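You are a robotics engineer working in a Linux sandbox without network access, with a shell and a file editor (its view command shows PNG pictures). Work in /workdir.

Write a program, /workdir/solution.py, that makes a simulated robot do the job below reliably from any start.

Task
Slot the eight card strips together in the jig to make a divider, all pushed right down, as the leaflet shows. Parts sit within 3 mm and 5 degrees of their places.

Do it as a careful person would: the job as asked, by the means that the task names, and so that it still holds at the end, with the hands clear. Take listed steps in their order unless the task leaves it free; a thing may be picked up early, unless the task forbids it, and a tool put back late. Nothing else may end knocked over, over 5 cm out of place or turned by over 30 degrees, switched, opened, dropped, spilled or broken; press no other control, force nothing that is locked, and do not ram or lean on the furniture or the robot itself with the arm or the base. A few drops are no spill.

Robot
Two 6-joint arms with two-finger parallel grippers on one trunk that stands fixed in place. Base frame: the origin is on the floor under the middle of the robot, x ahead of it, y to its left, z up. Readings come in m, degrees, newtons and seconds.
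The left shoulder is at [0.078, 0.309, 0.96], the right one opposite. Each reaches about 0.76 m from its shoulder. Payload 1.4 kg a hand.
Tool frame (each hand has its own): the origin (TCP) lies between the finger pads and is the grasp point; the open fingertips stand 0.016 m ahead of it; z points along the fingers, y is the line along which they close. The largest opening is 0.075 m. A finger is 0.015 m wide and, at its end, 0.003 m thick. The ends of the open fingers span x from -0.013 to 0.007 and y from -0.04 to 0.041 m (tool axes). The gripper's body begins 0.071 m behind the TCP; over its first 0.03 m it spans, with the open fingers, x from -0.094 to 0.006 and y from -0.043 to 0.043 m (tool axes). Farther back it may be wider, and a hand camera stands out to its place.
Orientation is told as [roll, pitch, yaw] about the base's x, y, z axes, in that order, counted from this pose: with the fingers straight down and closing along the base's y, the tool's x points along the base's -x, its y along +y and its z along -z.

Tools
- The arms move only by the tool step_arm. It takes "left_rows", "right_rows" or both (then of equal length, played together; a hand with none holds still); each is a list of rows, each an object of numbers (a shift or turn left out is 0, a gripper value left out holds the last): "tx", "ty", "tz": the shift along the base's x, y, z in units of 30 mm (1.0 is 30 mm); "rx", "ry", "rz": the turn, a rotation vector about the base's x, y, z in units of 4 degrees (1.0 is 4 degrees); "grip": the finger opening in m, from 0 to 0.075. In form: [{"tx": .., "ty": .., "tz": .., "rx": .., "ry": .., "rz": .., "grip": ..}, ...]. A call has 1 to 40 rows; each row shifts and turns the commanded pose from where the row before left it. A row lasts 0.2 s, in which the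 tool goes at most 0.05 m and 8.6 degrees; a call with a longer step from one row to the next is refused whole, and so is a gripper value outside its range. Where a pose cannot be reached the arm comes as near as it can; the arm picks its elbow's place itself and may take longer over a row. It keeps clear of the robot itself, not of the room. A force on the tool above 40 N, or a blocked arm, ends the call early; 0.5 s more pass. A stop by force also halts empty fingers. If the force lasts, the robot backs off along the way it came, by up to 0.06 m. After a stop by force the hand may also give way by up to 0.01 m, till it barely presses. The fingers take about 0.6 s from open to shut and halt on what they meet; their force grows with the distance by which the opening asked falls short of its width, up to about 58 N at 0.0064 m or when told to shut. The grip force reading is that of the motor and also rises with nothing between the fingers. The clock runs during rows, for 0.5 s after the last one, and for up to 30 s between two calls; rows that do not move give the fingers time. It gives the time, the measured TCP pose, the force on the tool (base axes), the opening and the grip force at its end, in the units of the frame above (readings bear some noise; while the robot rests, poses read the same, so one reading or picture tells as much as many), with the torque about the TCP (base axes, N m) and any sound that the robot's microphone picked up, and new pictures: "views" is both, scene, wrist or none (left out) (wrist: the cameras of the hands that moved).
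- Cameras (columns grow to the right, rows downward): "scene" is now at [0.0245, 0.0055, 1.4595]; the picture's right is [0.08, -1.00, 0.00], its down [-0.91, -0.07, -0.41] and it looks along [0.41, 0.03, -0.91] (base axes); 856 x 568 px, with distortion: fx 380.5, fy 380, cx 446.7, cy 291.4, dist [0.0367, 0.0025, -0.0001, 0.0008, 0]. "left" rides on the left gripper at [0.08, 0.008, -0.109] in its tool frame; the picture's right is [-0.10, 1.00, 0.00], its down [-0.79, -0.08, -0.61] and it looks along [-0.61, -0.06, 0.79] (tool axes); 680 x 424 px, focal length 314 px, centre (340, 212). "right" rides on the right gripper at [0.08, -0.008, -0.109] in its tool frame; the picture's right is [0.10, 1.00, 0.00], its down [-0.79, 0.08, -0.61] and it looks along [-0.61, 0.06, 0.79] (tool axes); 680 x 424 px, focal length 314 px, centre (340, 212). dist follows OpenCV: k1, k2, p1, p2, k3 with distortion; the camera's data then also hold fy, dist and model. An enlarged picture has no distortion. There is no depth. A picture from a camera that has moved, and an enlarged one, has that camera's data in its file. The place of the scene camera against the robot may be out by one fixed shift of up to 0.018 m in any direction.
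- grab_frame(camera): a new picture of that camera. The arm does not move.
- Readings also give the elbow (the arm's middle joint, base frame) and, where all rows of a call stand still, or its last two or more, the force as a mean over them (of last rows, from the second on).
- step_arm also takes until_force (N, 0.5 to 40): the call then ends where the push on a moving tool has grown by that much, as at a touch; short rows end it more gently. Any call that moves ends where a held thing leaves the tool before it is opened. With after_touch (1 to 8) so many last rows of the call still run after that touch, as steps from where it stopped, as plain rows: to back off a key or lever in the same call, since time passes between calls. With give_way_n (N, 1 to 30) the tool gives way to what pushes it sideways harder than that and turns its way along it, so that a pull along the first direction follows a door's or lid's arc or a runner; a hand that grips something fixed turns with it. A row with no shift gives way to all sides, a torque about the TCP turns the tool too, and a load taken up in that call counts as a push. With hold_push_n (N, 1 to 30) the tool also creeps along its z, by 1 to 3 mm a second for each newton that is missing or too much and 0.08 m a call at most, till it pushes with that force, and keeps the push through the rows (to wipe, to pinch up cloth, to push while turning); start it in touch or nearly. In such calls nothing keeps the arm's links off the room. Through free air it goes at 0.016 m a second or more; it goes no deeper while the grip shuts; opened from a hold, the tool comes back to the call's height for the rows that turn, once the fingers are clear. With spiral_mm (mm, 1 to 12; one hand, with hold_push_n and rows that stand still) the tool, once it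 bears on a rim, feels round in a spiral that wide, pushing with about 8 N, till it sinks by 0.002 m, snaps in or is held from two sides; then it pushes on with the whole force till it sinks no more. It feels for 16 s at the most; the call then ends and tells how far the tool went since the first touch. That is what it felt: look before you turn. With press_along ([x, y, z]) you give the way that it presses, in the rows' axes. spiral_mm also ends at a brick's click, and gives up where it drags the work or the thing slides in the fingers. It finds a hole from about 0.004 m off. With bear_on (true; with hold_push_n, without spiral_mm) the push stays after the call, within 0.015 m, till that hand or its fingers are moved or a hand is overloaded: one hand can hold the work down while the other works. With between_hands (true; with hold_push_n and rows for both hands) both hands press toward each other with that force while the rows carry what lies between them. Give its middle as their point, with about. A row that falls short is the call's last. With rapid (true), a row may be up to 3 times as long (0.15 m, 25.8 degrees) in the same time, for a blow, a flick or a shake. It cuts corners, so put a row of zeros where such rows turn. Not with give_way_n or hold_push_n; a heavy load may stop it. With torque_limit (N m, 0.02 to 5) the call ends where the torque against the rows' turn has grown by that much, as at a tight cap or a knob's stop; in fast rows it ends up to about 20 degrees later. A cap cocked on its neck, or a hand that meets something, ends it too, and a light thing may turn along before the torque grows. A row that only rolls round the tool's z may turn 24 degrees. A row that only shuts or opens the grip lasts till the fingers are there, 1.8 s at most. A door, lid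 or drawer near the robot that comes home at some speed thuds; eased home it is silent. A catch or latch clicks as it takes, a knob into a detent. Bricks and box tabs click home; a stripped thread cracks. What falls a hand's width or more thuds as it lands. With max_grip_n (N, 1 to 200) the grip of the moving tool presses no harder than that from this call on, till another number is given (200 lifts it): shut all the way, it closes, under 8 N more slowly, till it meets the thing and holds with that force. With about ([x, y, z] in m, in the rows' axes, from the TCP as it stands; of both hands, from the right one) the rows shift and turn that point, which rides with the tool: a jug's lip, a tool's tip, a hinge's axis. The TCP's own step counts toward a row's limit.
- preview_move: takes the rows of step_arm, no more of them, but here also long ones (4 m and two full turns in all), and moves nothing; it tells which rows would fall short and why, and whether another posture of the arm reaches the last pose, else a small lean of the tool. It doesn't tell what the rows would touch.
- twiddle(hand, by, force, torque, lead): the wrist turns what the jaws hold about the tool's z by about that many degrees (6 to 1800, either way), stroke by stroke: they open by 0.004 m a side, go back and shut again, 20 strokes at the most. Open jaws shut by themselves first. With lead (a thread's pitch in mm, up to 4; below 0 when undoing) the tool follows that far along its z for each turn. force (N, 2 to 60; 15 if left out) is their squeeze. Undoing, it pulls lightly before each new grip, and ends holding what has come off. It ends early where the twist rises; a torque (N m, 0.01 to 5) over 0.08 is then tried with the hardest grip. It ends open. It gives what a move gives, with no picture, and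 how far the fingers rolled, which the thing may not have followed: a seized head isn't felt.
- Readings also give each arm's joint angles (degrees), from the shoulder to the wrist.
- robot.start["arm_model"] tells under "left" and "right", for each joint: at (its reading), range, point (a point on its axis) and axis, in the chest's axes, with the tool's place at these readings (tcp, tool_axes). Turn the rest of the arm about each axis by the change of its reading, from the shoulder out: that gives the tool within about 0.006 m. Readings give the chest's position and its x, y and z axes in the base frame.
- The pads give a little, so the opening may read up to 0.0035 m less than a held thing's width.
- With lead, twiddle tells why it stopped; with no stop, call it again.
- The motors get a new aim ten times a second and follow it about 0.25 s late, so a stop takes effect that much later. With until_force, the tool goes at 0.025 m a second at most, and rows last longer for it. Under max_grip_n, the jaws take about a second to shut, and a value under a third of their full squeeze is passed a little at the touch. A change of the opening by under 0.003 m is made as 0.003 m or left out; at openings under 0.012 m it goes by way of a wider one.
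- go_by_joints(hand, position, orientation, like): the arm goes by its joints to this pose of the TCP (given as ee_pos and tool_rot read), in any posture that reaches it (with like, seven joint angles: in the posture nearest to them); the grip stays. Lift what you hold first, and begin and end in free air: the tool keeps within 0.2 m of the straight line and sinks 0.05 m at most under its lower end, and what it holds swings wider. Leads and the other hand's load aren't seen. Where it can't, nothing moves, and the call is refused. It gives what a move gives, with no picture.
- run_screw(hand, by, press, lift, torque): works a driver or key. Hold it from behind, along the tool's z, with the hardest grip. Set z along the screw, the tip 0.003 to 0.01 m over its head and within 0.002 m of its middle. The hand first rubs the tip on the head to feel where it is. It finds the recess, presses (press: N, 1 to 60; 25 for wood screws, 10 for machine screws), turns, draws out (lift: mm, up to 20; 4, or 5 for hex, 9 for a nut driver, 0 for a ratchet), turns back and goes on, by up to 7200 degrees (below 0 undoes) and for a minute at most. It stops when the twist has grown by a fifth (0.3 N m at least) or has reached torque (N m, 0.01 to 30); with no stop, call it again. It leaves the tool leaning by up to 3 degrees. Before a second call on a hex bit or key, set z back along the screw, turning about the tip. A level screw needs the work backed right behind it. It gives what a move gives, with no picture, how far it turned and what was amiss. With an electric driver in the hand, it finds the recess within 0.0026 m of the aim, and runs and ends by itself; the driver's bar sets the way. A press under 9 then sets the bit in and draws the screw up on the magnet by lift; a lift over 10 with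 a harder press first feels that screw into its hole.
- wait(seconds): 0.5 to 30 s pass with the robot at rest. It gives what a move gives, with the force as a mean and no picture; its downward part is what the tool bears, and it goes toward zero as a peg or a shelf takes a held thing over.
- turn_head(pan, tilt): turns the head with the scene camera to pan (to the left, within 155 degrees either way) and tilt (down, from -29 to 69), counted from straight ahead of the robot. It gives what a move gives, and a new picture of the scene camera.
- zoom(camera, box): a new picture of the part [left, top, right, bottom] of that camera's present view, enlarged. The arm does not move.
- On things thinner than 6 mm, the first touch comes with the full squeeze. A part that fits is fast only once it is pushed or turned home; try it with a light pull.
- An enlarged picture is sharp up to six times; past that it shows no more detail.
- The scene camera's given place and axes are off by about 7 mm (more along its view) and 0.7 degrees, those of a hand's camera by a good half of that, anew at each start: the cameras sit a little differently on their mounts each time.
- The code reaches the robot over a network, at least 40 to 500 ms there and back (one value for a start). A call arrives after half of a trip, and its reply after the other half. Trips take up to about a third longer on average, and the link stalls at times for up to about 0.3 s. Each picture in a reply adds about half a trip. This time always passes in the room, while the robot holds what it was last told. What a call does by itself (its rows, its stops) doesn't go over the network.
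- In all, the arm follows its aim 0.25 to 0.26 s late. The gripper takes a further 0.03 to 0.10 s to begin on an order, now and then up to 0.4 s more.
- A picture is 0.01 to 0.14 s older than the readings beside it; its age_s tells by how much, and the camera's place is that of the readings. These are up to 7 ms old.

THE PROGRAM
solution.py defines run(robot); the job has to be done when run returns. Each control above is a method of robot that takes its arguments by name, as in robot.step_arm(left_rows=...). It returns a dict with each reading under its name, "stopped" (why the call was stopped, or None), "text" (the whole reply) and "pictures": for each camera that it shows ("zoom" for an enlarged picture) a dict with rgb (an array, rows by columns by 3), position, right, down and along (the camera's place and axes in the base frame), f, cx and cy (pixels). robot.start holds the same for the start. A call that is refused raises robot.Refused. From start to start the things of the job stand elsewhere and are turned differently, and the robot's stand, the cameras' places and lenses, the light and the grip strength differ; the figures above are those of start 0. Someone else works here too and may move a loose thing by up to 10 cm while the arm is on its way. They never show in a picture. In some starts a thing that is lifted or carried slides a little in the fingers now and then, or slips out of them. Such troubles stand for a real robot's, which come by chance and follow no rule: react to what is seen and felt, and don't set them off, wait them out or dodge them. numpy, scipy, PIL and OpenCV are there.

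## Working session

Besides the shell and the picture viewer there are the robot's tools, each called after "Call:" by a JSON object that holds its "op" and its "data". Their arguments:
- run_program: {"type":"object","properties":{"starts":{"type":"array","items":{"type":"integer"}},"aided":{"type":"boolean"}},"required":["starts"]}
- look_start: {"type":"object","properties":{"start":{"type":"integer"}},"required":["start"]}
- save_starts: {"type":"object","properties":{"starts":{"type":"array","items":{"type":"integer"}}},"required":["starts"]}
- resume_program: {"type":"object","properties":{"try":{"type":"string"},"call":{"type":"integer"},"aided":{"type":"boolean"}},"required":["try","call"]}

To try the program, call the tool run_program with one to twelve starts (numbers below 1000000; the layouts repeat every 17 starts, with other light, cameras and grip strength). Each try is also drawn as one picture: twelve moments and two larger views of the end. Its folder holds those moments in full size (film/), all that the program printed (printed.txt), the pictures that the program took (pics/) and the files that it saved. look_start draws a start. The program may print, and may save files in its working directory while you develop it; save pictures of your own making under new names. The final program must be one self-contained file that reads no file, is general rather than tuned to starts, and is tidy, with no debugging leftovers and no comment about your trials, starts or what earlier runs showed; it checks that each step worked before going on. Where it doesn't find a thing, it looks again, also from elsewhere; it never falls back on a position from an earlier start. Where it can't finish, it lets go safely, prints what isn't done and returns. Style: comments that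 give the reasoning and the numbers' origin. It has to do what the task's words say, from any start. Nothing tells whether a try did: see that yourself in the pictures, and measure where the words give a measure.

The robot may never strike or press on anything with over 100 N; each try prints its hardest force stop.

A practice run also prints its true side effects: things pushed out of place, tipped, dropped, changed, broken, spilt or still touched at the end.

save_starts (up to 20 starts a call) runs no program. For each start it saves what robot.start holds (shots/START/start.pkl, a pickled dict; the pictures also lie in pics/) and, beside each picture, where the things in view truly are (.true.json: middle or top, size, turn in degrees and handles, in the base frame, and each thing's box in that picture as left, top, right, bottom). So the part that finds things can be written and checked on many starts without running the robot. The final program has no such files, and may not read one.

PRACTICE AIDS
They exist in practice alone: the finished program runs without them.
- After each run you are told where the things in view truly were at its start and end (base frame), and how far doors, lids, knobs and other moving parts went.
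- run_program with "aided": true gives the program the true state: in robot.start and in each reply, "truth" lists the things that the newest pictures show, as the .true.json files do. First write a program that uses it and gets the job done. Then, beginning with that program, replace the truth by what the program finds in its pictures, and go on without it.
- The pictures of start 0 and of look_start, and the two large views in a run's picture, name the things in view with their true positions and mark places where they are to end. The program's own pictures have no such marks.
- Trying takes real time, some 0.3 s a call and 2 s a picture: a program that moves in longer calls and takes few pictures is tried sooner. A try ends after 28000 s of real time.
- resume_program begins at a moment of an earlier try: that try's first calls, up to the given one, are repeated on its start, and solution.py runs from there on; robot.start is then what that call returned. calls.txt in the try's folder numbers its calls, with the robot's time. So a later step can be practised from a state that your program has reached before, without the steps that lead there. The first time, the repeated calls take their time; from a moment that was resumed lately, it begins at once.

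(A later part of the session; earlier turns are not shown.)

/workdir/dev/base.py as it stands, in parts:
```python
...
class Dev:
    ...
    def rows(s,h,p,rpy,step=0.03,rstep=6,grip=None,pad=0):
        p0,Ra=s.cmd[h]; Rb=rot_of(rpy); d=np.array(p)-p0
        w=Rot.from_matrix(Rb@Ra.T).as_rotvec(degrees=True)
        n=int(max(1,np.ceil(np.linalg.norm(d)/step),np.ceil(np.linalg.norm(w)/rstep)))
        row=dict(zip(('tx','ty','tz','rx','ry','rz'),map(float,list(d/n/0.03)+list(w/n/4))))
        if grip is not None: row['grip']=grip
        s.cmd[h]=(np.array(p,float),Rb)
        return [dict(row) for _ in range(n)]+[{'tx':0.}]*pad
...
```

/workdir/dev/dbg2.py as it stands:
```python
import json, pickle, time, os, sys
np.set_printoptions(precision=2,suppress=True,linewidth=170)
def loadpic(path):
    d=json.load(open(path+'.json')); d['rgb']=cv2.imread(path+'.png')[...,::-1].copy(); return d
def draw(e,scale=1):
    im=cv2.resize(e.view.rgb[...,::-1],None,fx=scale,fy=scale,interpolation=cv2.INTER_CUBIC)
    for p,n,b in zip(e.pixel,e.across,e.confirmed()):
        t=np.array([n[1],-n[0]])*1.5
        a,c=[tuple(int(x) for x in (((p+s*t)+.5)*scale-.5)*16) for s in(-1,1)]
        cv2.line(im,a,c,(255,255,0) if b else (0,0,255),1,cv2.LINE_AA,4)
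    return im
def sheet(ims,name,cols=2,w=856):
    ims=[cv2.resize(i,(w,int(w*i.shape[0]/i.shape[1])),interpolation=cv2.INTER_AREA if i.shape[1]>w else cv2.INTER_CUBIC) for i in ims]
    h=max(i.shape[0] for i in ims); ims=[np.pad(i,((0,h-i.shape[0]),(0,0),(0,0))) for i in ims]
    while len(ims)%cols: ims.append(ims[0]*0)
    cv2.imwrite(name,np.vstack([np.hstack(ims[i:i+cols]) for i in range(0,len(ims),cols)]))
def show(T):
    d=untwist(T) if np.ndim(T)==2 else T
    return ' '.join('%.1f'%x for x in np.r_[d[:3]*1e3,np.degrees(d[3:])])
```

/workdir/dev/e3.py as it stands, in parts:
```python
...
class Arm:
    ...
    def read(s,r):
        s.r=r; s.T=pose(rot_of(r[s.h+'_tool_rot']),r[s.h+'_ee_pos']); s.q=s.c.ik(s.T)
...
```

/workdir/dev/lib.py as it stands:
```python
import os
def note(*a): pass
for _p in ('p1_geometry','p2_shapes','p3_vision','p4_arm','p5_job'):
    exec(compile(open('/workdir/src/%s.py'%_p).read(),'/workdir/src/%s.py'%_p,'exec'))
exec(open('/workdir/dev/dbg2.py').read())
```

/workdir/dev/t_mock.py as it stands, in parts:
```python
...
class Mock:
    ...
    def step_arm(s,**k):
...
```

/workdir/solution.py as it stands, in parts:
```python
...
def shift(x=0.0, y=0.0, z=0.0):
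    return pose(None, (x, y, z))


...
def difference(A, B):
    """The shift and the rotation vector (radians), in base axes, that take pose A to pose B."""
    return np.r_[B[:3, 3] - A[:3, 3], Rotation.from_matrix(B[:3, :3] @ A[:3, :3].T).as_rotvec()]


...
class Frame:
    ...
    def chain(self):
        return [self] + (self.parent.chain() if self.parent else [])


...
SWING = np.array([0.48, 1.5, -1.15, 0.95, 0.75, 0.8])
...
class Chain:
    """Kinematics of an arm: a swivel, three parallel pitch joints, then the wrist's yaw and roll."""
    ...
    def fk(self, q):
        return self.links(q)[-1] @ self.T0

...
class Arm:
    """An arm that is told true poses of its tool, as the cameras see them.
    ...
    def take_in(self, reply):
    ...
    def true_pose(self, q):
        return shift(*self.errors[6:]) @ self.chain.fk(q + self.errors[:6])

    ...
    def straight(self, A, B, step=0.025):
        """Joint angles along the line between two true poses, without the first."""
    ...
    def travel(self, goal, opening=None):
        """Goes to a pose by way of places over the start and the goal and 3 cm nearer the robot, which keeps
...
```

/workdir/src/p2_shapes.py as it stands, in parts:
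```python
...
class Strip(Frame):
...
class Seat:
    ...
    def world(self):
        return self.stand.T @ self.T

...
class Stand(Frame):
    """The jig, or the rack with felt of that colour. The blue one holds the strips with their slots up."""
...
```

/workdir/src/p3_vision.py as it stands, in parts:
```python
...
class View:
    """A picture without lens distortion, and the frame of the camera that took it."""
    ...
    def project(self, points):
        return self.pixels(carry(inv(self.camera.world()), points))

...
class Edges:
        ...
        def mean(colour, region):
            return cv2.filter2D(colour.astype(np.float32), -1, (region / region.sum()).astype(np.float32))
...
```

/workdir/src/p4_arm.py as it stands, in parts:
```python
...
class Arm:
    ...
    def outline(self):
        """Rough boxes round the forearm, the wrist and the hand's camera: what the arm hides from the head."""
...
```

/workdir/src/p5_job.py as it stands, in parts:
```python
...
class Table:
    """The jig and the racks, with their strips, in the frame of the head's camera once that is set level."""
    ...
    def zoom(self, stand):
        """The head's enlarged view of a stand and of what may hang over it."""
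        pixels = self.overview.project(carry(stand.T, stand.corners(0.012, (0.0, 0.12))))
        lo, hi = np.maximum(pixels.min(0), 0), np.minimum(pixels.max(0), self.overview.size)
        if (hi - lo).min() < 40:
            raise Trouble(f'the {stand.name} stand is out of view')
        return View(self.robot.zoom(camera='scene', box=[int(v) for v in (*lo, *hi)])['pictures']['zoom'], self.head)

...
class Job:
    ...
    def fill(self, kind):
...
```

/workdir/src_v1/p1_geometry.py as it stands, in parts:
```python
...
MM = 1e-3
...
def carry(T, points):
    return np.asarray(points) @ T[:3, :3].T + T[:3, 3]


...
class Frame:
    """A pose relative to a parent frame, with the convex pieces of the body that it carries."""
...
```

```bash
cd /workdir; grep -n "settle" runs/013_start{2,5,8}/log.txt | awk '{if ($5*$5+$6*$6>6) print}' | cut -c1-120; grep -n -B12 -A12 "down 12 \[\[[^]]*,2[4-9]" runs/013_start{2,8}/log.txt | grep -v "slid?" | cut -c1-220 | sed 's/runs.013_//' | head -40;  grep -n "look" runs/013_start{2,5,8}/log.txt | awk '{split($8,a,"/"); if (a[2]+0<0.55) print}' | cut -c1-200 | sed 's/runs.013_//' | head
```

```text
runs/013_start2/log.txt:27:[47 98]   settle 4 -3.0 3.1 -9.7 0.8 1.0 -0.0
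runs/013_start2/log.txt:42:[72 149]   settle 4 -3.0 2.8 -5.4 0.5 0.5 -0.0
runs/013_start2/log.txt:103:[167 329]   settle 4 8.7 8.0 5.4 1.8 -1.8 0.1
runs/013_start2/log.txt:107:[173 340]   settle 4 -3.5 -2.8 -6.2 -1.1 0.8 -0.1
runs/013_start8/log.txt:50:[93 200]   settle 4 -2.0 1.6 -4.3 0.6 0.4 0.0
runs/013_start8/log.txt:91:[155 326]   settle 4 7.3 0.4 12.6 0.2 -1.8 -0.2
start2/log.txt:8:[9 20] look 1 r jig 0.77(465)/0.88(871) o0.61 dtool -13.4 -5.9 -7.3 -3.7 4.0 3.0 | ds [0.0,-0.0] -0.0  T 
start2/log.txt:9:[12 26] look 2 r grey 0.59(602)/0.71(960) o0.70 dtool -4.4 5.1 -4.4 0.3 0.0 0.7 | ds [0.1,0.1] 0.0 
start2/log.txt:10:[16 38] look 3 l jig 0.86(465)/0.87(837) o0.62 dtool -19.9 18.9 -4.6 1.2 3.1 3.3 | ds [-0.0,0.0] 0.0  T 
start2/log.txt:11:[19 43] look 4 l blue 0.74(622)/0.84(1171) o0.97 dtool 4.2 0.5 0.2 -0.9 0.0 -0.1 | ds [0.0,-0.1] -0.0 
start2/log.txt:13:[22 47] look 5 l blue 0.76(618)/0.84(1305) o0.91 dtool 1.6 -0.5 -0.8 -0.1 -0.4 0.1 | ds [-0.0,-0.0] 0.0 | loose 0.69(67)/0.74(132) 
start2/log.txt:15:[27 55] look 6 l blue 0.79(607)/0.83(1253) o0.90 dtool 0.8 0.3 0.3 0.1 -0.2 -0.1 | ds [0.0,-0.0] -0.0 | loose 0.70(73)/0.72(99) 
start2/log.txt:18:[32 68] look 7 l jig 0.81(280)/0.91(1006) o0.74 dtool -7.0 3.2 -4.1 0.8 0.6 0.3 | ds [0.0,0.0] -0.0 | held 0.74(61)/0.63(231) -0.2 -0.1 0.0 -0.1 0.2 -0.0  T (4 -78 76 y0 t1)
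start2/log.txt:21:[38 80] look 8 l jig 0.83(254)/0.90(923) o0.65 dtool 3.0 -1.6 2.6 -0.0 -0.3 -0.0 | ds [-0.0,-0.0] -0.0 | held 0.81(53)/0.29(207) 0.2 0.1 0.3 -0.0 -0.2 0.1  T (-0 -85 33 y0 t
start2/log.txt:25:[43 88] look 9 l jig 0.81(257)/0.89(922) o0.65 dtool -0.3 -0.6 0.2 0.0 0.0 -0.0 | ds [-0.0,0.0] 0.0 | held 0.79(53)/0.33(214) 0.3 -0.1 -0.2 -0.0 -0.2 -0.0  T (-1 -82 37 y0 t
start2/log.txt:31:[51 106] look 10 l jig 0.90(224)/0.89(904) o0.63 dtool 0.7 -0.1 0.8 -0.0 -0.0 -0.2 | ds [-0.0,-0.0] 0.0 | held 0.76(54)/0.42(185) 0.3 -0.2 -0.5 -0.1 -0.1 -0.1  T 
```

```bash
cd /workdir; sed -n '18,32p;96,116p' runs/013_start2/log.txt | grep -v "slid?" | cut -c1-150; echo; sed -n '86,96p' runs/013_start8/log.txt | grep -v "slid?" | cut -c1-150; cat dev/t_id4.py | head -40; ls runs/012_start0
```

```text
[32 68] look 7 l jig 0.81(280)/0.91(1006) o0.74 dtool -7.0 3.2 -4.1 0.8 0.6 0.3 | ds [0.0,0.0] -0.0 | held 0.74(61)/0.63(231) -0.2 -0.1 0.0 -0.1 0.2 -
[36 80]   settle 4 -0.5 1.0 -5.0 0.5 0.5 0.0
[38 80] look 8 l jig 0.83(254)/0.90(923) o0.65 dtool 3.0 -1.6 2.6 -0.0 -0.3 -0.0 | ds [-0.0,-0.0] -0.0 | held 0.81(53)/0.29(207) 0.2 0.1 0.3 -0.0 -0.2
[38 80]   miss [[-0.5,-2.6,32.7],[-0.5,-2.1,33.5]]
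[41 88]   settle 3 0.1 -0.1 1.9 -0.2 -0.1 -0.1
[43 88] look 9 l jig 0.81(257)/0.89(922) o0.65 dtool -0.3 -0.6 0.2 0.0 0.0 -0.0 | ds [-0.0,0.0] 0.0 | held 0.79(53)/0.33(214) 0.3 -0.1 -0.2 -0.0 -0.2 
[43 88]   miss [[-1.3,0.3,37.5],[-1.3,-0.0,36.3]]
[47 98]   settle 4 -3.0 3.1 -9.7 0.8 1.0 -0.0
[48 103]   down 13 [[-0.1,0.9,9.5],[-0.1,0.7,10.0]] [ 3.2 -2.8  0.3]
[49 106]   down -4 [[0.8,0.2,0.2],[0.8,0.7,-0.4]] [-3.1  2.2 -0.1]
[51 106] look 10 l jig 0.90(224)/0.89(904) o0.63 dtool 0.7 -0.1 0.8 -0.0 -0.0 -0.2 | ds [-0.0,-0.0] 0.0 | held 0.76(54)/0.42(185) 0.3 -0.2 -0.5 -0.1 -
[51 106]   miss [[0.4,0.1,0.8],[0.4,-0.2,-0.3]]
[150 288] plan upper 0.1 3 1 lean 0 offset 0
[154 299] look 32 r grey 0.61(738)/0.75(1095) o0.61 dtool -0.0 -1.1 0.8 0.4 -0.2 -0.2 | ds [-0.0,0.0] -0.0 | loose 0.66(76)/0.73(102) 
[156 304]   settle 1 -0.5 -0.0 -0.6 0.0 0.0 -0.0
[158 304] look 33 r grey 0.57(686)/0.74(1055) o0.61 dtool 1.7 -0.9 -0.0 -0.1 0.2 0.1 | ds [-0.0,0.0] -0.0 | loose 0.57(82)/0.74(87) 
[159 307] gripped 0.0012 [-0.4 -0.3  0.5] err [ 0.68  0.37  1.5   3.25 -1.02 -2.36] [5.6,4.9,1.7]
[163 317] look 34 r jig 0.79(639)/0.58(1150) o0.56 dtool 0.6 -9.1 1.1 -0.1 0.1 -0.1 | ds [0.1,0.0] 0.0 | held 0.87(76)/0.43(63) 0.3 -0.1 0.1 0.1 0.2 -
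[167 329]   settle 4 8.7 8.0 5.4 1.8 -1.8 0.1
[169 329] look 35 r jig 0.56(562)/0.47(1176) o0.67 dtool -2.0 0.4 0.8 0.1 -0.1 0.2 | ds [0.2,-0.0] -0.0 | held 0.99(76)/0.45(60) 0.2 -0.0 0.0 -0.0 0.1
[169 329]   miss [[-8.4,-10.6,70.9],[-8.5,-9.5,65.0]]
[173 340]   settle 4 -3.5 -2.8 -6.2 -1.1 0.8 -0.1
[175 340] look 36 r jig 0.68(690)/0.41(1065) o0.60 dtool 1.5 -0.5 -2.2 -0.5 0.8 -0.0 | ds [-0.1,0.0] 0.0 | held 0.79(75)/0.55(77) -0.3 0.1 -0.2 0.0 -0
[175 340]   miss [[3.6,4.9,52.2],[3.5,4.6,56.6]]
[179 351]   settle 4 1.0 1.5 3.8 0.2 -0.3 0.0
[181 351] look 37 r jig 0.60(646)/0.39(1202) o0.62 dtool 0.4 -0.2 1.0 -0.1 -0.2 0.1 | ds [0.1,-0.0] -0.0 | held 0.87(76)/0.53(90) -0.4 -0.0 -0.3 -0.1 
[181 351]   miss [[-1.5,-1.7,68.5],[-1.6,-1.2,65.4]]
[185 362]   settle 4 -0.5 -1.8 -4.5 -0.4 0.3 0.2
[186 366]   down 41 [[0.5,0.9,40.9],[0.5,1.2,41.1]] [3.1 2.9 0.5]

[143 299] plan lower 0.1 0 0 lean 5 offset 0
[146 306] look 29 l blue 0.72(571)/0.86(827) o0.85 dtool -14.3 -1.3 -12.3 -1.2 2.9 0.1 | ds [-0.0,-0.0] 0.0 | loose 0.55(83)/0.67(135) 
[149 314]   settle 2 -0.1 -0.6 0.2 -0.2 -0.1 0.1
[151 314] LOST 30 0.20(533) o0.06
[151 314] look 30 l blue 0.68(493)/0.88(823) o0.84 dtool 11.4 -0.3 11.9 1.0 -2.6 -0.2 | ds [0.0,-0.1] -0.0 | loose 0.48(83)/0.79(131) 
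[155 326]   settle 4 7.3 0.4 12.6 0.2 -1.8 -0.2
[157 326] look 31 l blue 0.69(525)/0.87(825) o0.81 dtool 0.7 -0.5 1.3 0.1 -0.0 -0.0 | ds [0.0,-0.0] -0.0 | loose 0.44(80)/0.77(133) 
[159 332]   settle 2 -1.0 -0.5 -0.7 -0.2 0.1 -0.2
[161 332] look 32 l blue 0.68(528)/0.88(811) o0.85 dtool 0.9 -0.3 -1.0 0.1 -0.0 -0.1 | ds [-0.0,0.0] -0.0 | loose 0.49(81)/0.75(118) 
[162 335] gripped 0.0011 [-3.2 -1.2  0. ] err [ 0.37 -0.69 -0.8   4.81  1.16 -2.36] [14.8,8.2,-15.6]
for f in('src/p1_geometry','src/p2_shapes','src/p3_vision','src/p4_arm','dev/dbg2'): exec(open(f+'.py').read())
import glob
L=sum((pickle.load(open(f,'rb')) for f in glob.glob(sys.argv[1]+'_*/log.pkl')),[])
D={}
for v,k,i,G,T,dq,b in L:
    out=unit((G[:3,3]-[.06,.3*(1-2*i),0])*[1,1,0]); B=np.array([out,np.cross(Z,out),Z])
    d=difference(G@shift(z=.048),T@shift(z=.048)); D.setdefault((v,min(k,2)),[]).append(np.r_[B@d[:3]*1e3,np.degrees(B@d[3:]),dq])
for key in sorted(D):
    e=np.array(D[key]); h=np.hypot(e[:,0],e[:,1])
    print(key,len(e),'rms',np.sqrt((e[:,:6]**2).mean(0)),'mean',e[:,:3].mean(0),'dq',np.sqrt((e[:,6:]**2).mean(0)),'h50/90/max %.1f %.1f %.1f'%tuple(np.percentile(h,[50,90,100])))
for v in sorted({l[0] for l in L}): 
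    b=np.array([l[6] for l in L if l[0]==v and l[1]==2]); print(v,b.mean(0),b.std(0))
calls.txt
film
film.png
log.pkl
pics
printed.txt
solution.py
```

```bash
cd /workdir; python - <<'EOF'
exec(open('dev/lib.py').read())
for run,ns in(('013_start2',(7,8,9,34,35,36,37)),('013_start8',(18,19,23,24,29,30,31,32)),('013_start5',(34,38,39))):
    _,S=pickle.load(open(f'runs/{run}/states.pkl','rb'))
    for s in S:
        if s['n'] in ns: print(run,s['n'],s['arm'],s['q'],'err',s['errors'][:6])
st=pickle.load(open('shots/8/start.pkl','rb')); print(st['arm_model']['left']['range'])
sheet([cv2.imread(f'runs/013_start8/fits/{n:03d}.jpg') for n in(29,30,31)],'view/a.jpg',1,1400)
EOF
```

```text
013_start2 7 left [ 38.8   64.36  25.43  77.54  79.21 -51.99] err [-0.88  0.29  0.96  1.33 -1.08  2.39]
013_start2 8 left [ 38.82  63.19  38.16  65.98  79.16 -52.45] err [-0.4   1.27 -0.21  2.3  -0.68  3.12]
013_start2 9 left [ 38.89  61.19  41.18  64.52  78.98 -52.56] err [-0.64  0.59 -0.39  2.94 -0.56  2.83]
013_start2 34 right [45.28 59.64 35.78 78.47 90.72 46.99] err [ 0.88  0.95  1.9   2.16 -0.72 -1.95]
013_start2 35 right [46.19 61.92 33.22 77.27 90.79 47.59] err [ 0.67  0.32  1.91  2.93 -0.7  -2.09]
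013_start2 36 right [46.17 61.62 36.69 78.01 90.97 47.99] err [ 0.95  0.28  1.8   2.98 -0.72 -2.01]
013_start2 37 right [46.28 60.07 36.67 77.17 90.97 47.97] err [ 0.68  0.97  1.72  3.25 -0.95 -2.28]
013_start8 18 left [42.59 50.81 50.85 71.12 91.77 37.4 ] err [ 0.54  0.34  0.55  2.28  1.24 -2.01]
013_start8 19 left [42.83 52.07 59.83 61.59 91.89 37.69] err [ 0.51  0.22  0.75  2.09  1.26 -2.08]
013_start8 23 left [-4.07 63.27 34.36 74.11 88.05 -5.12] err [ 0.51  0.41  0.54  2.2   1.24 -2.1 ]
013_start8 24 left [-4.03 64.79 45.15 62.12 87.96 -5.98] err [ 0.24  0.15 -0.05  3.18  1.15 -2.22]
013_start8 29 left [ -8.77  65.7   27.93  76.74  87.57 -10.03] err [ 0.42  0.42  0.32  2.42  1.23 -2.16]
013_start8 30 left [ -8.62  69.48  33.13  66.59  87.89 -10.44] err [-0.74  3.75 -7.16  9.5   0.41 -3.12]
013_start8 31 left [ -8.74  68.91  33.92  67.19  87.88 -10.77] err [ 0.11 -1.11 -1.22  5.68  1.05 -2.47]
013_start8 32 left [ -8.92  68.73  37.59  65.68  87.65 -10.82] err [ 0.21 -0.74 -0.74  4.82  1.11 -2.39]
013_start5 34 right [46.72 53.64 50.82 73.5  91.77 40.79] err [-0.22 -0.3  -0.61 -0.69  1.8   3.7 ]
013_start5 38 right [46.78 53.99 51.06 73.22 91.66 41.26] err [ 0.03 -0.39  0.56 -1.89  1.67  3.57]
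013_start5 39 right [46.62 53.7  51.13 73.43 91.51 40.89] err [ 0.03  0.05 -0.22 -1.44  1.8   3.7 ]
[[-148.0, 173.0], [-88.0, 118.0], [0.0, 0.0], [2.0, 175.0], [-88.0, 88.0], [2.0, 178.0], [-118.0, 118.0]]
```

View /workdir/view/a.jpg

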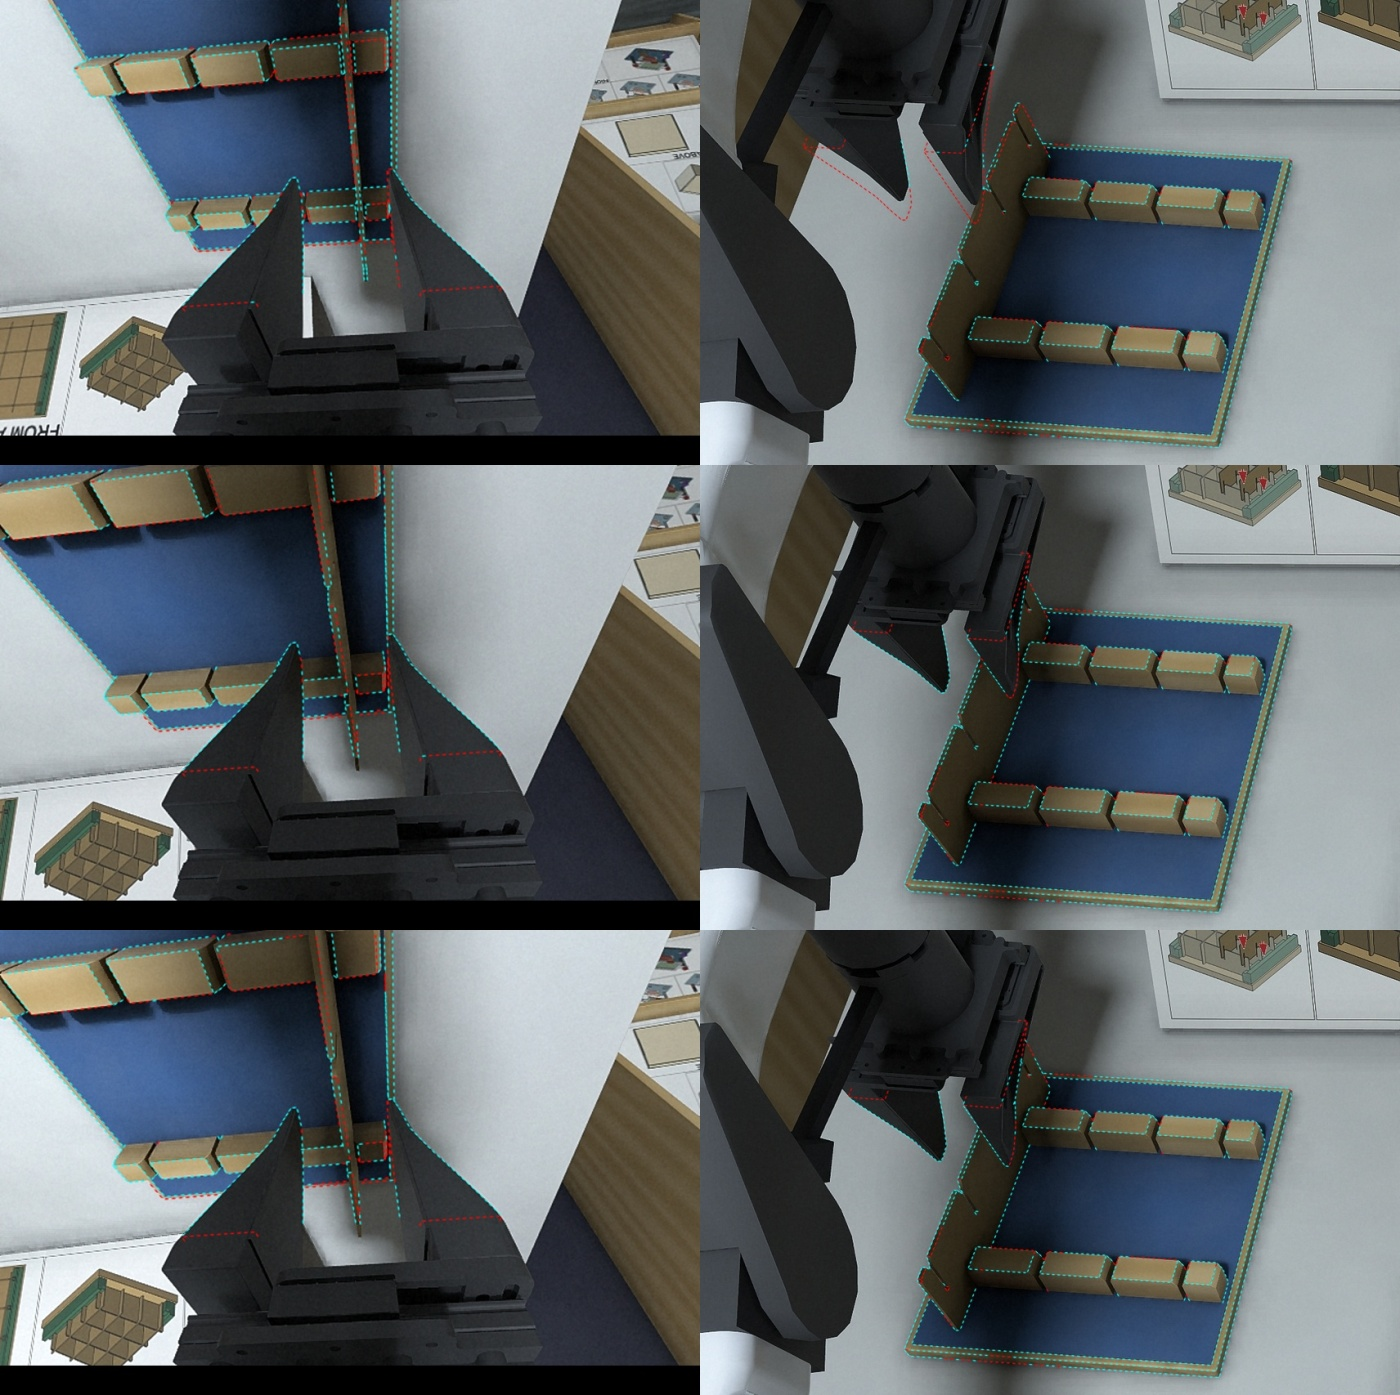

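```bash
cd /workdir; cat > dev/e6.py <<'EOF'
import pickle
def note(*a): pass
def run(robot):
    arms=[Arm(robot,'left'),Arm(robot,'right')]; rng=np.random.default_rng(int(robot.start['left_ee_pos'][0]*1e4)); log=[]
    F=[.95,.95,-.8,-.8,0]
    V=[([1.1,1.1,-1.1,-1.1],F),([1.1]*3+[-1.1]*3,[.95]*3+[-.8]*3+[0]),([1.25,1.25,-1.25,-1.25],[1.05,1.05,-.85,-.85,.7,.7,-.55,-.55,0]),
       ([1.5,-1.5],[1.5,-1.5,1.35,-1.15,.95,-.75,0]),([2,-2],[2,-2,1.7,-1.4,1.1,-.8,0]),([1.2,-1.2],[1.2,-1.2,1.1,-1,.9,-.7,0])]
    def move(to,v):
        full,fade=V[v]; kw={}
        paths=[a.straight(a.true_pose(a.aim),t,.002) for a,t in zip(arms,to)]; n=max(map(len,paths))
        sw=full*int(np.ceil(n/len(full)))+fade
        for a,p in zip(arms,paths):
            p+=[p[-1]]*(len(sw)-len(p)); rows=[]
            for q,s in zip(p,sw):
                aim=a.chain.fk(q+SWING*s); d=difference(a.command,aim)/np.r_[[.03]*3,[np.radians(4)]*3]; a.command=aim
                rows.append(dict(zip(('tx','ty','tz','rx','ry','rz'),d.tolist())))
            a.aim=p[-1]; kw[a.name+'_rows']=rows
        r=robot.step_arm(**kw,rapid=True) if max(np.linalg.norm(list(x.values())[:3])/1.62 for v in kw.values() for x in v)>1 else robot.step_arm(**kw)
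        for a in arms: a.take_in(r)
        if r['stopped'] or 'reach' in r['text']: print(r['stopped'],[l for l in r['text'].split('\n') if 'reach' in l])
        return r['time']
    t0=0
    for p,Q in enumerate(([[0,58,34,72,80,-50],[0,58,34,80,91,47]],[[0,52,46,64,80,-50],[0,52,46,76,91,47]],[[0,41,66,66,92,37],[0,41,66,60,88,-20]])):
        G=[a.chain.fk(np.array(q,float)) for a,q in zip(arms,Q)]
        for a,g in zip(arms,G): a.travel(g)
        for v in rng.permutation(len(V)):
            for k,dz in enumerate((0,0,-.022,0,0,-.022)):
                if dz==0 and k!=3: H=[shift(*rng.normal(size=3)*.0015)@g for g in G]
                to=[shift(z=dz)@h for h in H]; t=move(to,v)
                for i,a in enumerate(arms): log.append((v,p,k,i,to[i],a.read,a.q-a.aim,t-t0))
                t0=t
    pickle.dump(log,open('log.pkl','wb'))
EOF
cat src/p[1-4]*.py dev/e6.py > solution.py; python - <<'EOF'
exec(open('dev/lib.py').read())
st=pickle.load(open('shots/8/start.pkl','rb')); c=Chain(st['arm_model']['left'],np.array(st['chest position']))
for q in([0,58,34,72,80,-50],[0,58,34,80,91,47],[0,52,46,64,80,-50],[0,52,46,76,91,47],[0,41,66,66,92,37],[0,41,66,60,88,-20]): print(c.fk(np.array(q,float))[:3,3])
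EOF
```

```text
[0.59 0.3  0.91]
[0.55 0.27 0.91]
[0.59 0.3  0.91]
[0.53 0.27 0.91]
[0.5  0.28 0.9 ]
[0.52 0.31 0.9 ]
```

Call:
{"op": "run_program", "data": {"starts": [2,13,3,0], "aided": true}}

```text
start 2: the program ran to its end; ended at 451 s after 114 calls; force stops 0; side effects: none; picture: runs/014_start2/film.png
truly, at the start (base frame, m): divider jig middle [0.393, -0.027, 0.763], turned 91.0 degrees; divider strip middle [0.359, 0.28, 0.777], turned 5.0 degrees; divider strip middle [0.363, 0.236, 0.777], turned 5.0 degrees; divider strip middle [0.366, 0.192, 0.777], turned 5.0 degrees; divider strip middle [0.37, 0.148, 0.777], turned 5.0 degrees; divider strip middle [0.398, -0.284, 0.777], turned -26.0 degrees; divider strip middle [0.378, -0.323, 0.777], turned -26.0 degrees; divider strip middle [0.359, -0.363, 0.777], turned -26.0 degrees; divider strip middle [0.34, -0.402, 0.777], turned -26.0 degrees; blue strip rack middle [0.365, 0.214, 0.754], turned -85.0 degrees; grey strip rack middle [0.369, -0.343, 0.754], turned -116.0 degrees; divider leaflet middle [0.654, 0.021, 0.873], turned -89.0 degrees
truly, at the end (base frame, m): divider jig middle [0.393, -0.027, 0.763], turned 91.0 degrees; divider strip middle [0.359, 0.28, 0.777], turned 5.0 degrees; divider strip middle [0.363, 0.236, 0.777], turned 5.0 degrees; divider strip middle [0.366, 0.192, 0.777], turned 5.0 degrees; divider strip middle [0.37, 0.148, 0.777], turned 5.0 degrees; divider strip middle [0.398, -0.284, 0.777], turned -26.0 degrees; divider strip middle [0.378, -0.323, 0.777], turned -26.0 degrees; divider strip middle [0.359, -0.363, 0.777], turned -26.0 degrees; divider strip middle [0.34, -0.402, 0.777], turned -26.0 degrees; grey strip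 rack middle [0.369, -0.343, 0.754], turned -116.0 degrees; blue strip rack middle [0.365, 0.214, 0.754], turned -85.0 degrees; divider leaflet middle [0.654, 0.021, 0.873], turned -89.0 degrees

start 13: the program ran to its end; ended at 438 s after 114 calls; force stops 0; side effects: none; picture: runs/014_start13/film.png
truly, at the start (base frame, m): 
truly, at the end (base frame, m):

start 3: the program ran to its end; ended at 466 s after 114 calls; force stops 0; side effects: none; picture: runs/014_start3/film.png
truly, at the start (base frame, m): 
truly, at the end (base frame, m):

start 0: the program ran to its end; ended at 478 s after 114 calls; force stops 0; side effects: none; picture: runs/014_start0/film.png
truly, at the start (base frame, m): 
truly, at the end (base frame, m):
```

```bash
cd /workdir; cat > dev/t_id5.py <<'EOF'
exec(open('dev/lib.py').read())
import glob
rows=[]
for s,f in enumerate(sorted(glob.glob(sys.argv[1]+'_*/log.pkl'))):
    for v,p,k,i,G,T,dq,dt in pickle.load(open(f,'rb')):
        d=difference(G@shift(z=.048),T@shift(z=.048)); rows.append([s,v,p,k,i,np.hypot(*d[:2])*1e3,d[2]*1e3,dt,*dq])
R=np.array(rows)
def line(n,e): print(n,len(e),'h50/90/max %.1f %.1f %.1f'%tuple(np.percentile(e[:,5],[50,90,100])),'z mean %.1f rms %.1f max %.1f'%(e[:,6].mean(),np.sqrt((e[:,6]**2).mean()),abs(e[:,6]).max()),'dt %.1f'%np.median(e[:,7]),'dq rms',np.sqrt((e[:,8:]**2).mean(0)))
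for v in np.unique(R[:,1]):
    line('V%d all '%v,R[R[:,1]==v]); line('   down',R[(R[:,1]==v)&np.isin(R[:,3],(2,5))])
for v in (0,3):
  for p in range(3): line('V%d posture %d'%(v,p),R[(R[:,1]==v)&(R[:,2]==p)])
for s in range(4):
  for i in(0,1):
    e=R[(R[:,0]==s)&(R[:,4]==i)]; print(s,i,'mean dq',e[:,8:].mean(0),'h90 by V',[round(float(np.percentile(e[e[:,1]==v][:,5],90)),1) for v in np.unique(R[:,1])])
EOF
python dev/t_id5.py runs/014
```

```text
V0 all  144 h50/90/max 2.1 3.8 29.6 z mean -1.6 rms 4.9 max 14.3 dt 4.0 dq rms [0.13 0.55 0.89 1.15 0.16 0.2 ]
   down 48 h50/90/max 2.4 4.0 5.9 z mean -1.9 rms 5.5 max 11.3 dt 4.2 dq rms [0.11 0.57 0.69 0.7  0.15 0.21]
V1 all  144 h50/90/max 2.1 3.8 17.6 z mean -1.8 rms 4.5 max 12.2 dt 4.4 dq rms [0.13 0.46 0.79 0.89 0.18 0.23]
   down 48 h50/90/max 2.1 3.7 4.7 z mean -1.8 rms 4.6 max 12.2 dt 4.5 dq rms [0.13 0.46 0.65 0.6  0.19 0.22]
V2 all  144 h50/90/max 2.1 4.1 25.1 z mean -1.3 rms 4.0 max 9.0 dt 4.8 dq rms [0.12 0.43 0.83 0.93 0.16 0.19]
   down 48 h50/90/max 2.4 4.4 5.8 z mean -2.0 rms 4.8 max 9.0 dt 5.0 dq rms [0.12 0.43 0.74 0.62 0.15 0.18]
V3 all  144 h50/90/max 2.3 4.7 15.4 z mean -1.7 rms 6.5 max 13.1 dt 4.4 dq rms [0.14 0.66 1.   0.99 0.18 0.19]
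   down 48 h50/90/max 2.7 4.8 5.8 z mean -2.3 rms 7.1 max 12.7 dt 4.6 dq rms [0.14 0.76 0.82 0.74 0.19 0.18]
V4 all  144 h50/90/max 2.4 4.5 24.0 z mean -1.4 rms 5.1 max 11.7 dt 4.4 dq rms [0.16 0.53 0.84 0.97 0.19 0.21]
   down 48 h50/90/max 2.4 4.5 6.5 z mean -1.2 rms 5.5 max 11.7 dt 4.5 dq rms [0.16 0.57 0.83 0.75 0.18 0.19]
V5 all  144 h50/90/max 2.1 4.5 46.3 z mean -2.0 rms 6.5 max 15.1 dt 4.4 dq rms [0.14 0.66 0.94 1.09 0.19 0.21]
   down 48 h50/90/max 2.0 4.4 6.9 z mean -1.7 rms 6.8 max 14.4 dt 4.5 dq rms [0.14 0.69 0.79 0.74 0.18 0.19]
V0 posture 0 48 h50/90/max 2.3 5.0 29.6 z mean -2.7 rms 5.9 max 14.3 dt 4.1 dq rms [0.08 0.73 1.08 1.71 0.1  0.14]
V0 posture 1 48 h50/90/max 2.0 3.7 5.9 z mean -1.4 rms 3.9 max 11.3 dt 4.0 dq rms [0.13 0.44 0.7  0.56 0.12 0.2 ]
V0 posture 2 48 h50/90/max 2.1 3.8 4.5 z mean -0.7 rms 4.7 max 11.5 dt 4.0 dq rms [0.16 0.43 0.85 0.86 0.23 0.25]
V3 posture 0 48 h50/90/max 2.9 5.8 15.4 z mean -2.1 rms 7.2 max 12.7 dt 4.4 dq rms [0.1  0.72 1.19 1.31 0.13 0.15]
V3 posture 1 48 h50/90/max 2.2 4.0 4.6 z mean -2.7 rms 5.7 max 12.3 dt 4.5 dq rms [0.14 0.63 0.68 0.58 0.14 0.19]
V3 posture 2 48 h50/90/max 2.1 3.5 5.9 z mean -0.4 rms 6.4 max 13.1 dt 4.4 dq rms [0.18 0.63 1.07 0.95 0.25 0.23]
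0 0 mean dq [-0.07 -0.12  0.14  0.26  0.06 -0.09] h90 by V [3.0, 3.7, 3.5, 5.0, 2.7, 4.6]
0 1 mean dq [-0.06  0.03  0.3  -0.06 -0.02 -0.19] h90 by V [2.4, 2.2, 2.3, 3.4, 3.9, 4.3]
1 0 mean dq [-0.1   0.19  0.73 -0.49 -0.02 -0.22] h90 by V [4.6, 4.2, 4.4, 4.8, 3.9, 4.6]
1 1 mean dq [ 0.09  0.19 -0.1   0.29  0.03  0.  ] h90 by V [3.9, 3.2, 3.7, 3.8, 4.3, 2.8]
2 0 mean dq [ 0.12  0.41 -0.6   0.61  0.24  0.25] h90 by V [3.8, 3.6, 4.1, 4.9, 3.5, 5.9]
2 1 mean dq [ 0.14  0.42  0.56 -1.25  0.18  0.04] h90 by V [21.2, 15.7, 20.8, 13.3, 22.3, 10.1]
3 0 mean dq [ 0.02 -0.14 -0.02  0.56  0.02  0.  ] h90 by V [3.7, 3.5, 4.2, 3.5, 4.9, 3.5]
3 1 mean dq [ 0.03  0.04 -0.15  0.41 -0.08 -0.01] h90 by V [2.3, 3.0, 3.0, 3.2, 3.4, 2.5]
```

```bash
cd /workdir; cat >> dev/t_id5.py <<'EOF'
if len(sys.argv)>2:
    s,i,p=map(int,sys.argv[2:5])
    for r in R[(R[:,0]==s)&(R[:,4]==i)&(R[:,2]==p)][:int(sys.argv[5])]: print(r[[1,3]].astype(int),r[5:7],r[8:])
EOF
python dev/t_id5.py runs/014 2 1 0 24 | tail -24; echo;  python dev/t_id5.py runs/014 1 0 1 18 | tail -18
```

```text
[5 0] [  2.37 -10.58] [ 0.17 -0.33  3.07 -2.88  0.02  0.01]
[5 1] [  5.77 -10.52] [-0.07  0.38  1.74 -2.77 -0.06 -0.16]
[5 2] [  6.86 -10.97] [-0.15  0.35  1.8  -0.53 -0.   -0.17]
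[5 3] [17.51  6.47] [-0.01 -0.62  0.01 -3.26 -0.02 -0.03]
[5 4] [46.3  -5.83] [-0.06  1.88 -1.24 -8.88 -0.03 -0.06]
[5 5] [0.37 0.13] [-0.04 -0.04  0.05 -0.09 -0.05  0.01]
[2 0] [18.53  1.05] [-0.02 -0.25  0.52 -4.    0.1  -0.04]
[2 1] [25.05  1.9 ] [-0.13  0.22 -0.42 -4.66  0.09  0.02]
[2 2] [ 4.06 -7.87] [-0.01  0.8   0.25  0.23  0.09  0.04]
[2 3] [23.49 -4.24] [ 0.08  1.   -0.59 -4.49  0.15  0.22]
[2 4] [19.62 -6.41] [ 0.1   1.05 -0.28 -4.    0.19  0.13]
[2 5] [ 3.6  -7.99] [ 0.02  0.68  0.5  -0.05  0.1  -0.04]
[0 0] [29.64 -9.32] [-0.05  0.82  1.08 -7.04  0.02 -0.02]
[0 1] [28.95  7.96] [ 0.01 -0.07 -1.12 -4.8   0.09  0.01]
[0 2] [ 4.01 -9.02] [ 0.02  0.44  1.18 -0.49  0.12  0.06]
[0 3] [17.29 -0.71] [ 0.02 -0.33  1.04 -4.17  0.1   0.03]
[0 4] [17.89 -8.49] [ 0.16 -0.2   2.58 -5.62  0.18 -0.01]
[0 5] [ 0.96 -2.1 ] [-0.02  0.43 -0.35  0.34  0.    0.07]
[1 0] [ 6.25 -8.13] [ 0.18 -0.33  2.55 -3.27  0.12 -0.07]
[1 1] [17.61 -7.69] [ 0.12  0.58  0.88 -4.41  0.16  0.09]
[1 2] [ 3.57 -8.11] [ 0.02  0.37  1.13 -0.52 -0.03 -0.05]
[1 3] [15.49 -9.78] [ 0.12  1.03  0.43 -3.79  0.19  0.05]
[1 4] [16.11 -4.13] [-0.06 -0.34  1.83 -4.6  -0.01 -0.19]
[1 5] [ 4.22 -9.79] [-0.    0.54  1.17 -0.51  0.16 -0.07]

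[1 0] [ 2.91 -6.2 ] [-0.02  0.33  0.6  -0.06  0.02 -0.24]
[1 1] [ 1.46 -1.48] [-0.11  0.26 -0.21  0.29  0.03 -0.37]
[1 2] [ 2.19 -6.95] [-0.03  0.97 -0.43  0.45  0.06 -0.19]
[1 3] [ 2.44 -2.71] [-0.2   0.51 -0.33 -0.12 -0.03 -0.39]
[1 4] [ 0.66 -4.43] [-0.06  1.01 -0.98  0.56 -0.01 -0.2 ]
[1 5] [ 1.88 -1.6 ] [-0.16  0.59 -0.73  0.28 -0.08 -0.37]
[4 0] [2.69 3.47] [-0.05 -0.59  0.52 -0.77 -0.08 -0.28]
[4 1] [ 2.37 -1.38] [-0.25  0.27 -0.17 -0.09 -0.12 -0.41]
[4 2] [ 5.37 -9.57] [-0.16  0.16  1.61 -0.61 -0.08 -0.24]
[4 3] [ 1.95 -0.76] [-0.11  0.14 -0.05 -0.25  0.02 -0.35]
[4 4] [3.43 3.37] [ 0.11  0.38 -1.32  0.39  0.13 -0.04]
[4 5] [ 1.02 -4.63] [ 0.06  0.77 -0.52  0.41  0.04 -0.3 ]
[3 0] [  1.08 -12.33] [ 0.01  1.41 -0.04 -0.24  0.09 -0.18]
[3 1] [ 2.22 -5.25] [-0.23 -0.1   1.33 -0.94 -0.09 -0.47]
[3 2] [ 3.98 -7.12] [-0.2   0.33  0.79 -0.16 -0.07 -0.32]
[3 3] [1.59 1.08] [-0.07 -0.12  0.06 -0.24  0.02 -0.27]
[3 4] [ 1.06 -4.17] [ 0.02  1.   -1.06  0.84 -0.01 -0.07]
[3 5] [ 4.15 -7.47] [-0.14  0.64  0.27  0.25  0.04 -0.33]
```

```bash
cd /workdir; cat > dev/replay.py <<'EOF'
exec(open('/workdir/dev/lib.py').read())
import glob
ST0=pickle.load(open('/workdir/shots/8/start.pkl','rb'))
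class Fake:
    def __init__(s,run,st): s.run,s.st,s.start=run,st,ST0
    def grab_frame(s,camera): return {'pictures':{camera:loadpic(f"{s.run}/pics/{s.st['call']-1:03d}_{camera}")}}
def restore(run,st):
    r=Fake(run,st); tb=Table(r); tb.head=Frame(st['head'])
    for n,(T,strips) in st['stands'].items():
        s=tb.stands[n]=Stand(n,T)
        for seat,t in zip(s.seats,strips):
            if t is not None: seat.fill(); seat.strip.T=t
    arm=Arm(r,st['arm']); arm.q=st['q']; arm.errors=st['errors']; arm.camera.T=st['camera']; arm.opening=st['opening']; arm.tool.T=arm.true_pose(arm.q)
    for side,f in zip((-1,1),arm.fingers): f.T=shift(y=side*max(arm.opening,2*MM)/2)
    arm.sightings=[None]*st['nsight']; arm.record_sighting=lambda:None
    if st['held']: arm.held=Strip(*st['held'],arm.tool)
    stand=tb.stands[st['stand']]; head=View(loadpic(f"{run}/pics/{st['call']:03d}_zoom"),tb.head); tb.zoom=lambda s:head
    return tb,arm,stand,[stand.seats[i].strip for i in st['loose']],st['far']
def states(run): return pickle.load(open(run+'/states.pkl','rb'))[1]
def final(tb,arm,stand,st):
    arm.tool.T,stand.T,arm.camera.T=st['tool1'],st['stand1'],st['camera1']
    if arm.held: arm.held.T=st['held1']
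EOF
cat > dev/t_block.py <<'EOF'
exec(open('dev/replay.py').read())
ims=[]
for run,n in(('013_start2',37),('013_start2',8),('013_start5',37),('013_start8',8),('013_start8',31),('013_start2',33),('013_start8',60),('013_start8',13),('013_start5',12)):
    run='runs/'+run; st=[s for s in states(run) if s['n']==n][0]; tb,arm,stand,_,_=restore(run,st); final(tb,arm,stand,st); v=tb.zoom(stand); im=v.rgb[...,::-1].copy()
    im=np.clip((im/255.)**.6*255,0,255).astype(np.uint8)
    for b in arm.outline():
        for p in b.shape: cv2.polylines(im,[cv2.convexHull(v.project(carry(b.world(),p.vertices)).astype(np.int32))],True,(0,0,255),2)
    ims.append(im)
sheet(ims,'view/a.jpg',3,600)
EOF
python dev/t_block.py
```

```text
Traceback (most recent call last):
  File "/workdir/dev/t_block.py", line 4, in <module>
    run='runs/'+run; st=[s for s in states(run) if s['n']==n][0]; tb,arm,stand,_,_=restore(run,st); final(tb,arm,stand,st); v=tb.zoom(stand); im=v.rgb[...,::-1].copy()
                                                                                   ~~~~~~~^^^^^^^^
  File "<string>", line 17, in restore
  File "<string>", line 4, in loadpic
FileNotFoundError: [Errno 2] No such file or directory: 'runs/013_start2/pics/181_zoom.json'
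```

View /workdir/view/a.jpg

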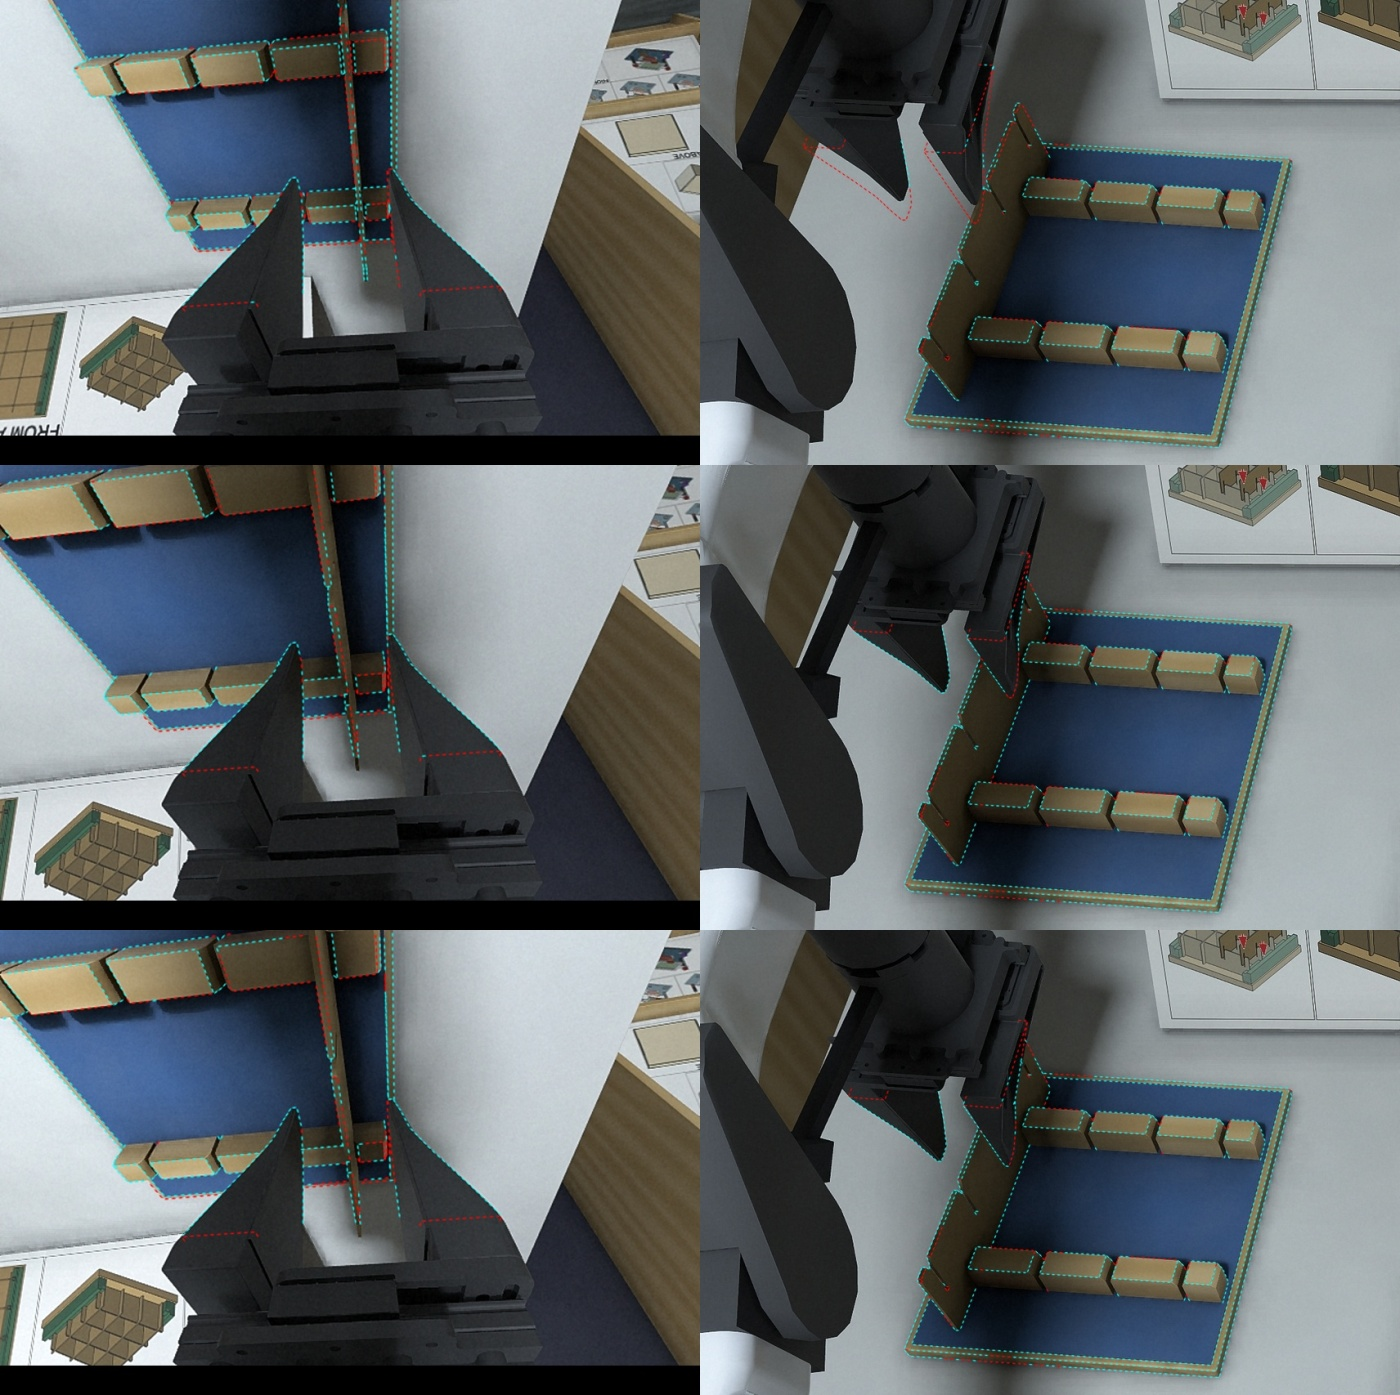

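```bash
cd /workdir; ls runs/013_start2/pics/*.png | xargs -n1 basename | tr '\n' ' ' | cut -c1-700; echo; ls runs/013_start2/pics/*.png | xargs -n1 basename | tail -8 | tr '\n' ' '; ls runs/013_start2/pics/*.png | wc -l; grep -c "zoom\|grab\|turn_head" runs/013_start2/calls.txt; sed -n 176,183p runs/013_start2/calls.txt
```

```text
000_left.png 000_right.png 000_scene.png 004_scene.png 005_zoom.png 006_zoom.png 007_zoom.png 010_right.png 011_zoom.png 014_right.png 015_zoom.png 020_left.png 021_zoom.png 024_left.png 025_zoom.png 027_left.png 028_zoom.png 033_left.png 035_zoom.png 041_left.png 042_zoom.png 048_left.png 050_zoom.png 055_left.png 056_zoom.png 066_left.png 067_zoom.png 072_left.png 073_zoom.png 076_left.png 077_zoom.png 080_left.png 081_zoom.png 087_left.png 088_zoom.png 094_left.png 095_zoom.png 101_left.png 102_zoom.png 109_left.png 110_zoom.png 114_left.png 115_zoom.png 118_left.png 119_zoom.png 125_left.png 126_zoom.png 128_left.png 129_zoom.png 134_left.png 135_zoom.png 139_left.png 140_zoom.png 144_le

431_right.png 432_zoom.png 436_right.png 437_zoom.png 439_scene.png 440_zoom.png 441_zoom.png 442_zoom.png 175
172
176 343.8 s step_arm
177 346.4 s step_arm
178 348.8 s step_arm
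179 351.3 s step_arm
180 351.4 s grab_frame
181 351.6 s zoom
182 354.7 s step_arm
183 357.2 s step_arm
```

```bash
cd /workdir; python - <<'EOF'
s=open('dev/replay.py').read()
s=s.replace('''class Fake:''','''import functools
@functools.lru_cache(None)
def picmap(run):
    calls=[int(l.split()[0]) for l in open(run+'/calls.txt') if l.split()[-1] in('zoom','grab_frame','turn_head')]
    files=sorted((f[:-4] for f in glob.glob(run+'/pics/*.png')),key=lambda f:int(os.path.basename(f).split('_')[0]))[3:]
    assert len(files)==len(calls),(len(files),len(calls))
    return dict(zip(calls,files))
class Fake:''')
s=s.replace('''loadpic(f"{s.run}/pics/{s.st['call']-1:03d}_{camera}")''',"loadpic(picmap(s.run)[s.st['call']-1])").replace('''loadpic(f"{run}/pics/{st['call']:03d}_zoom")''',"loadpic(picmap(run)[st['call']])")
open('dev/replay.py','w').write(s)
EOF
python dev/t_block.py && echo ok
```

```text
ok
```

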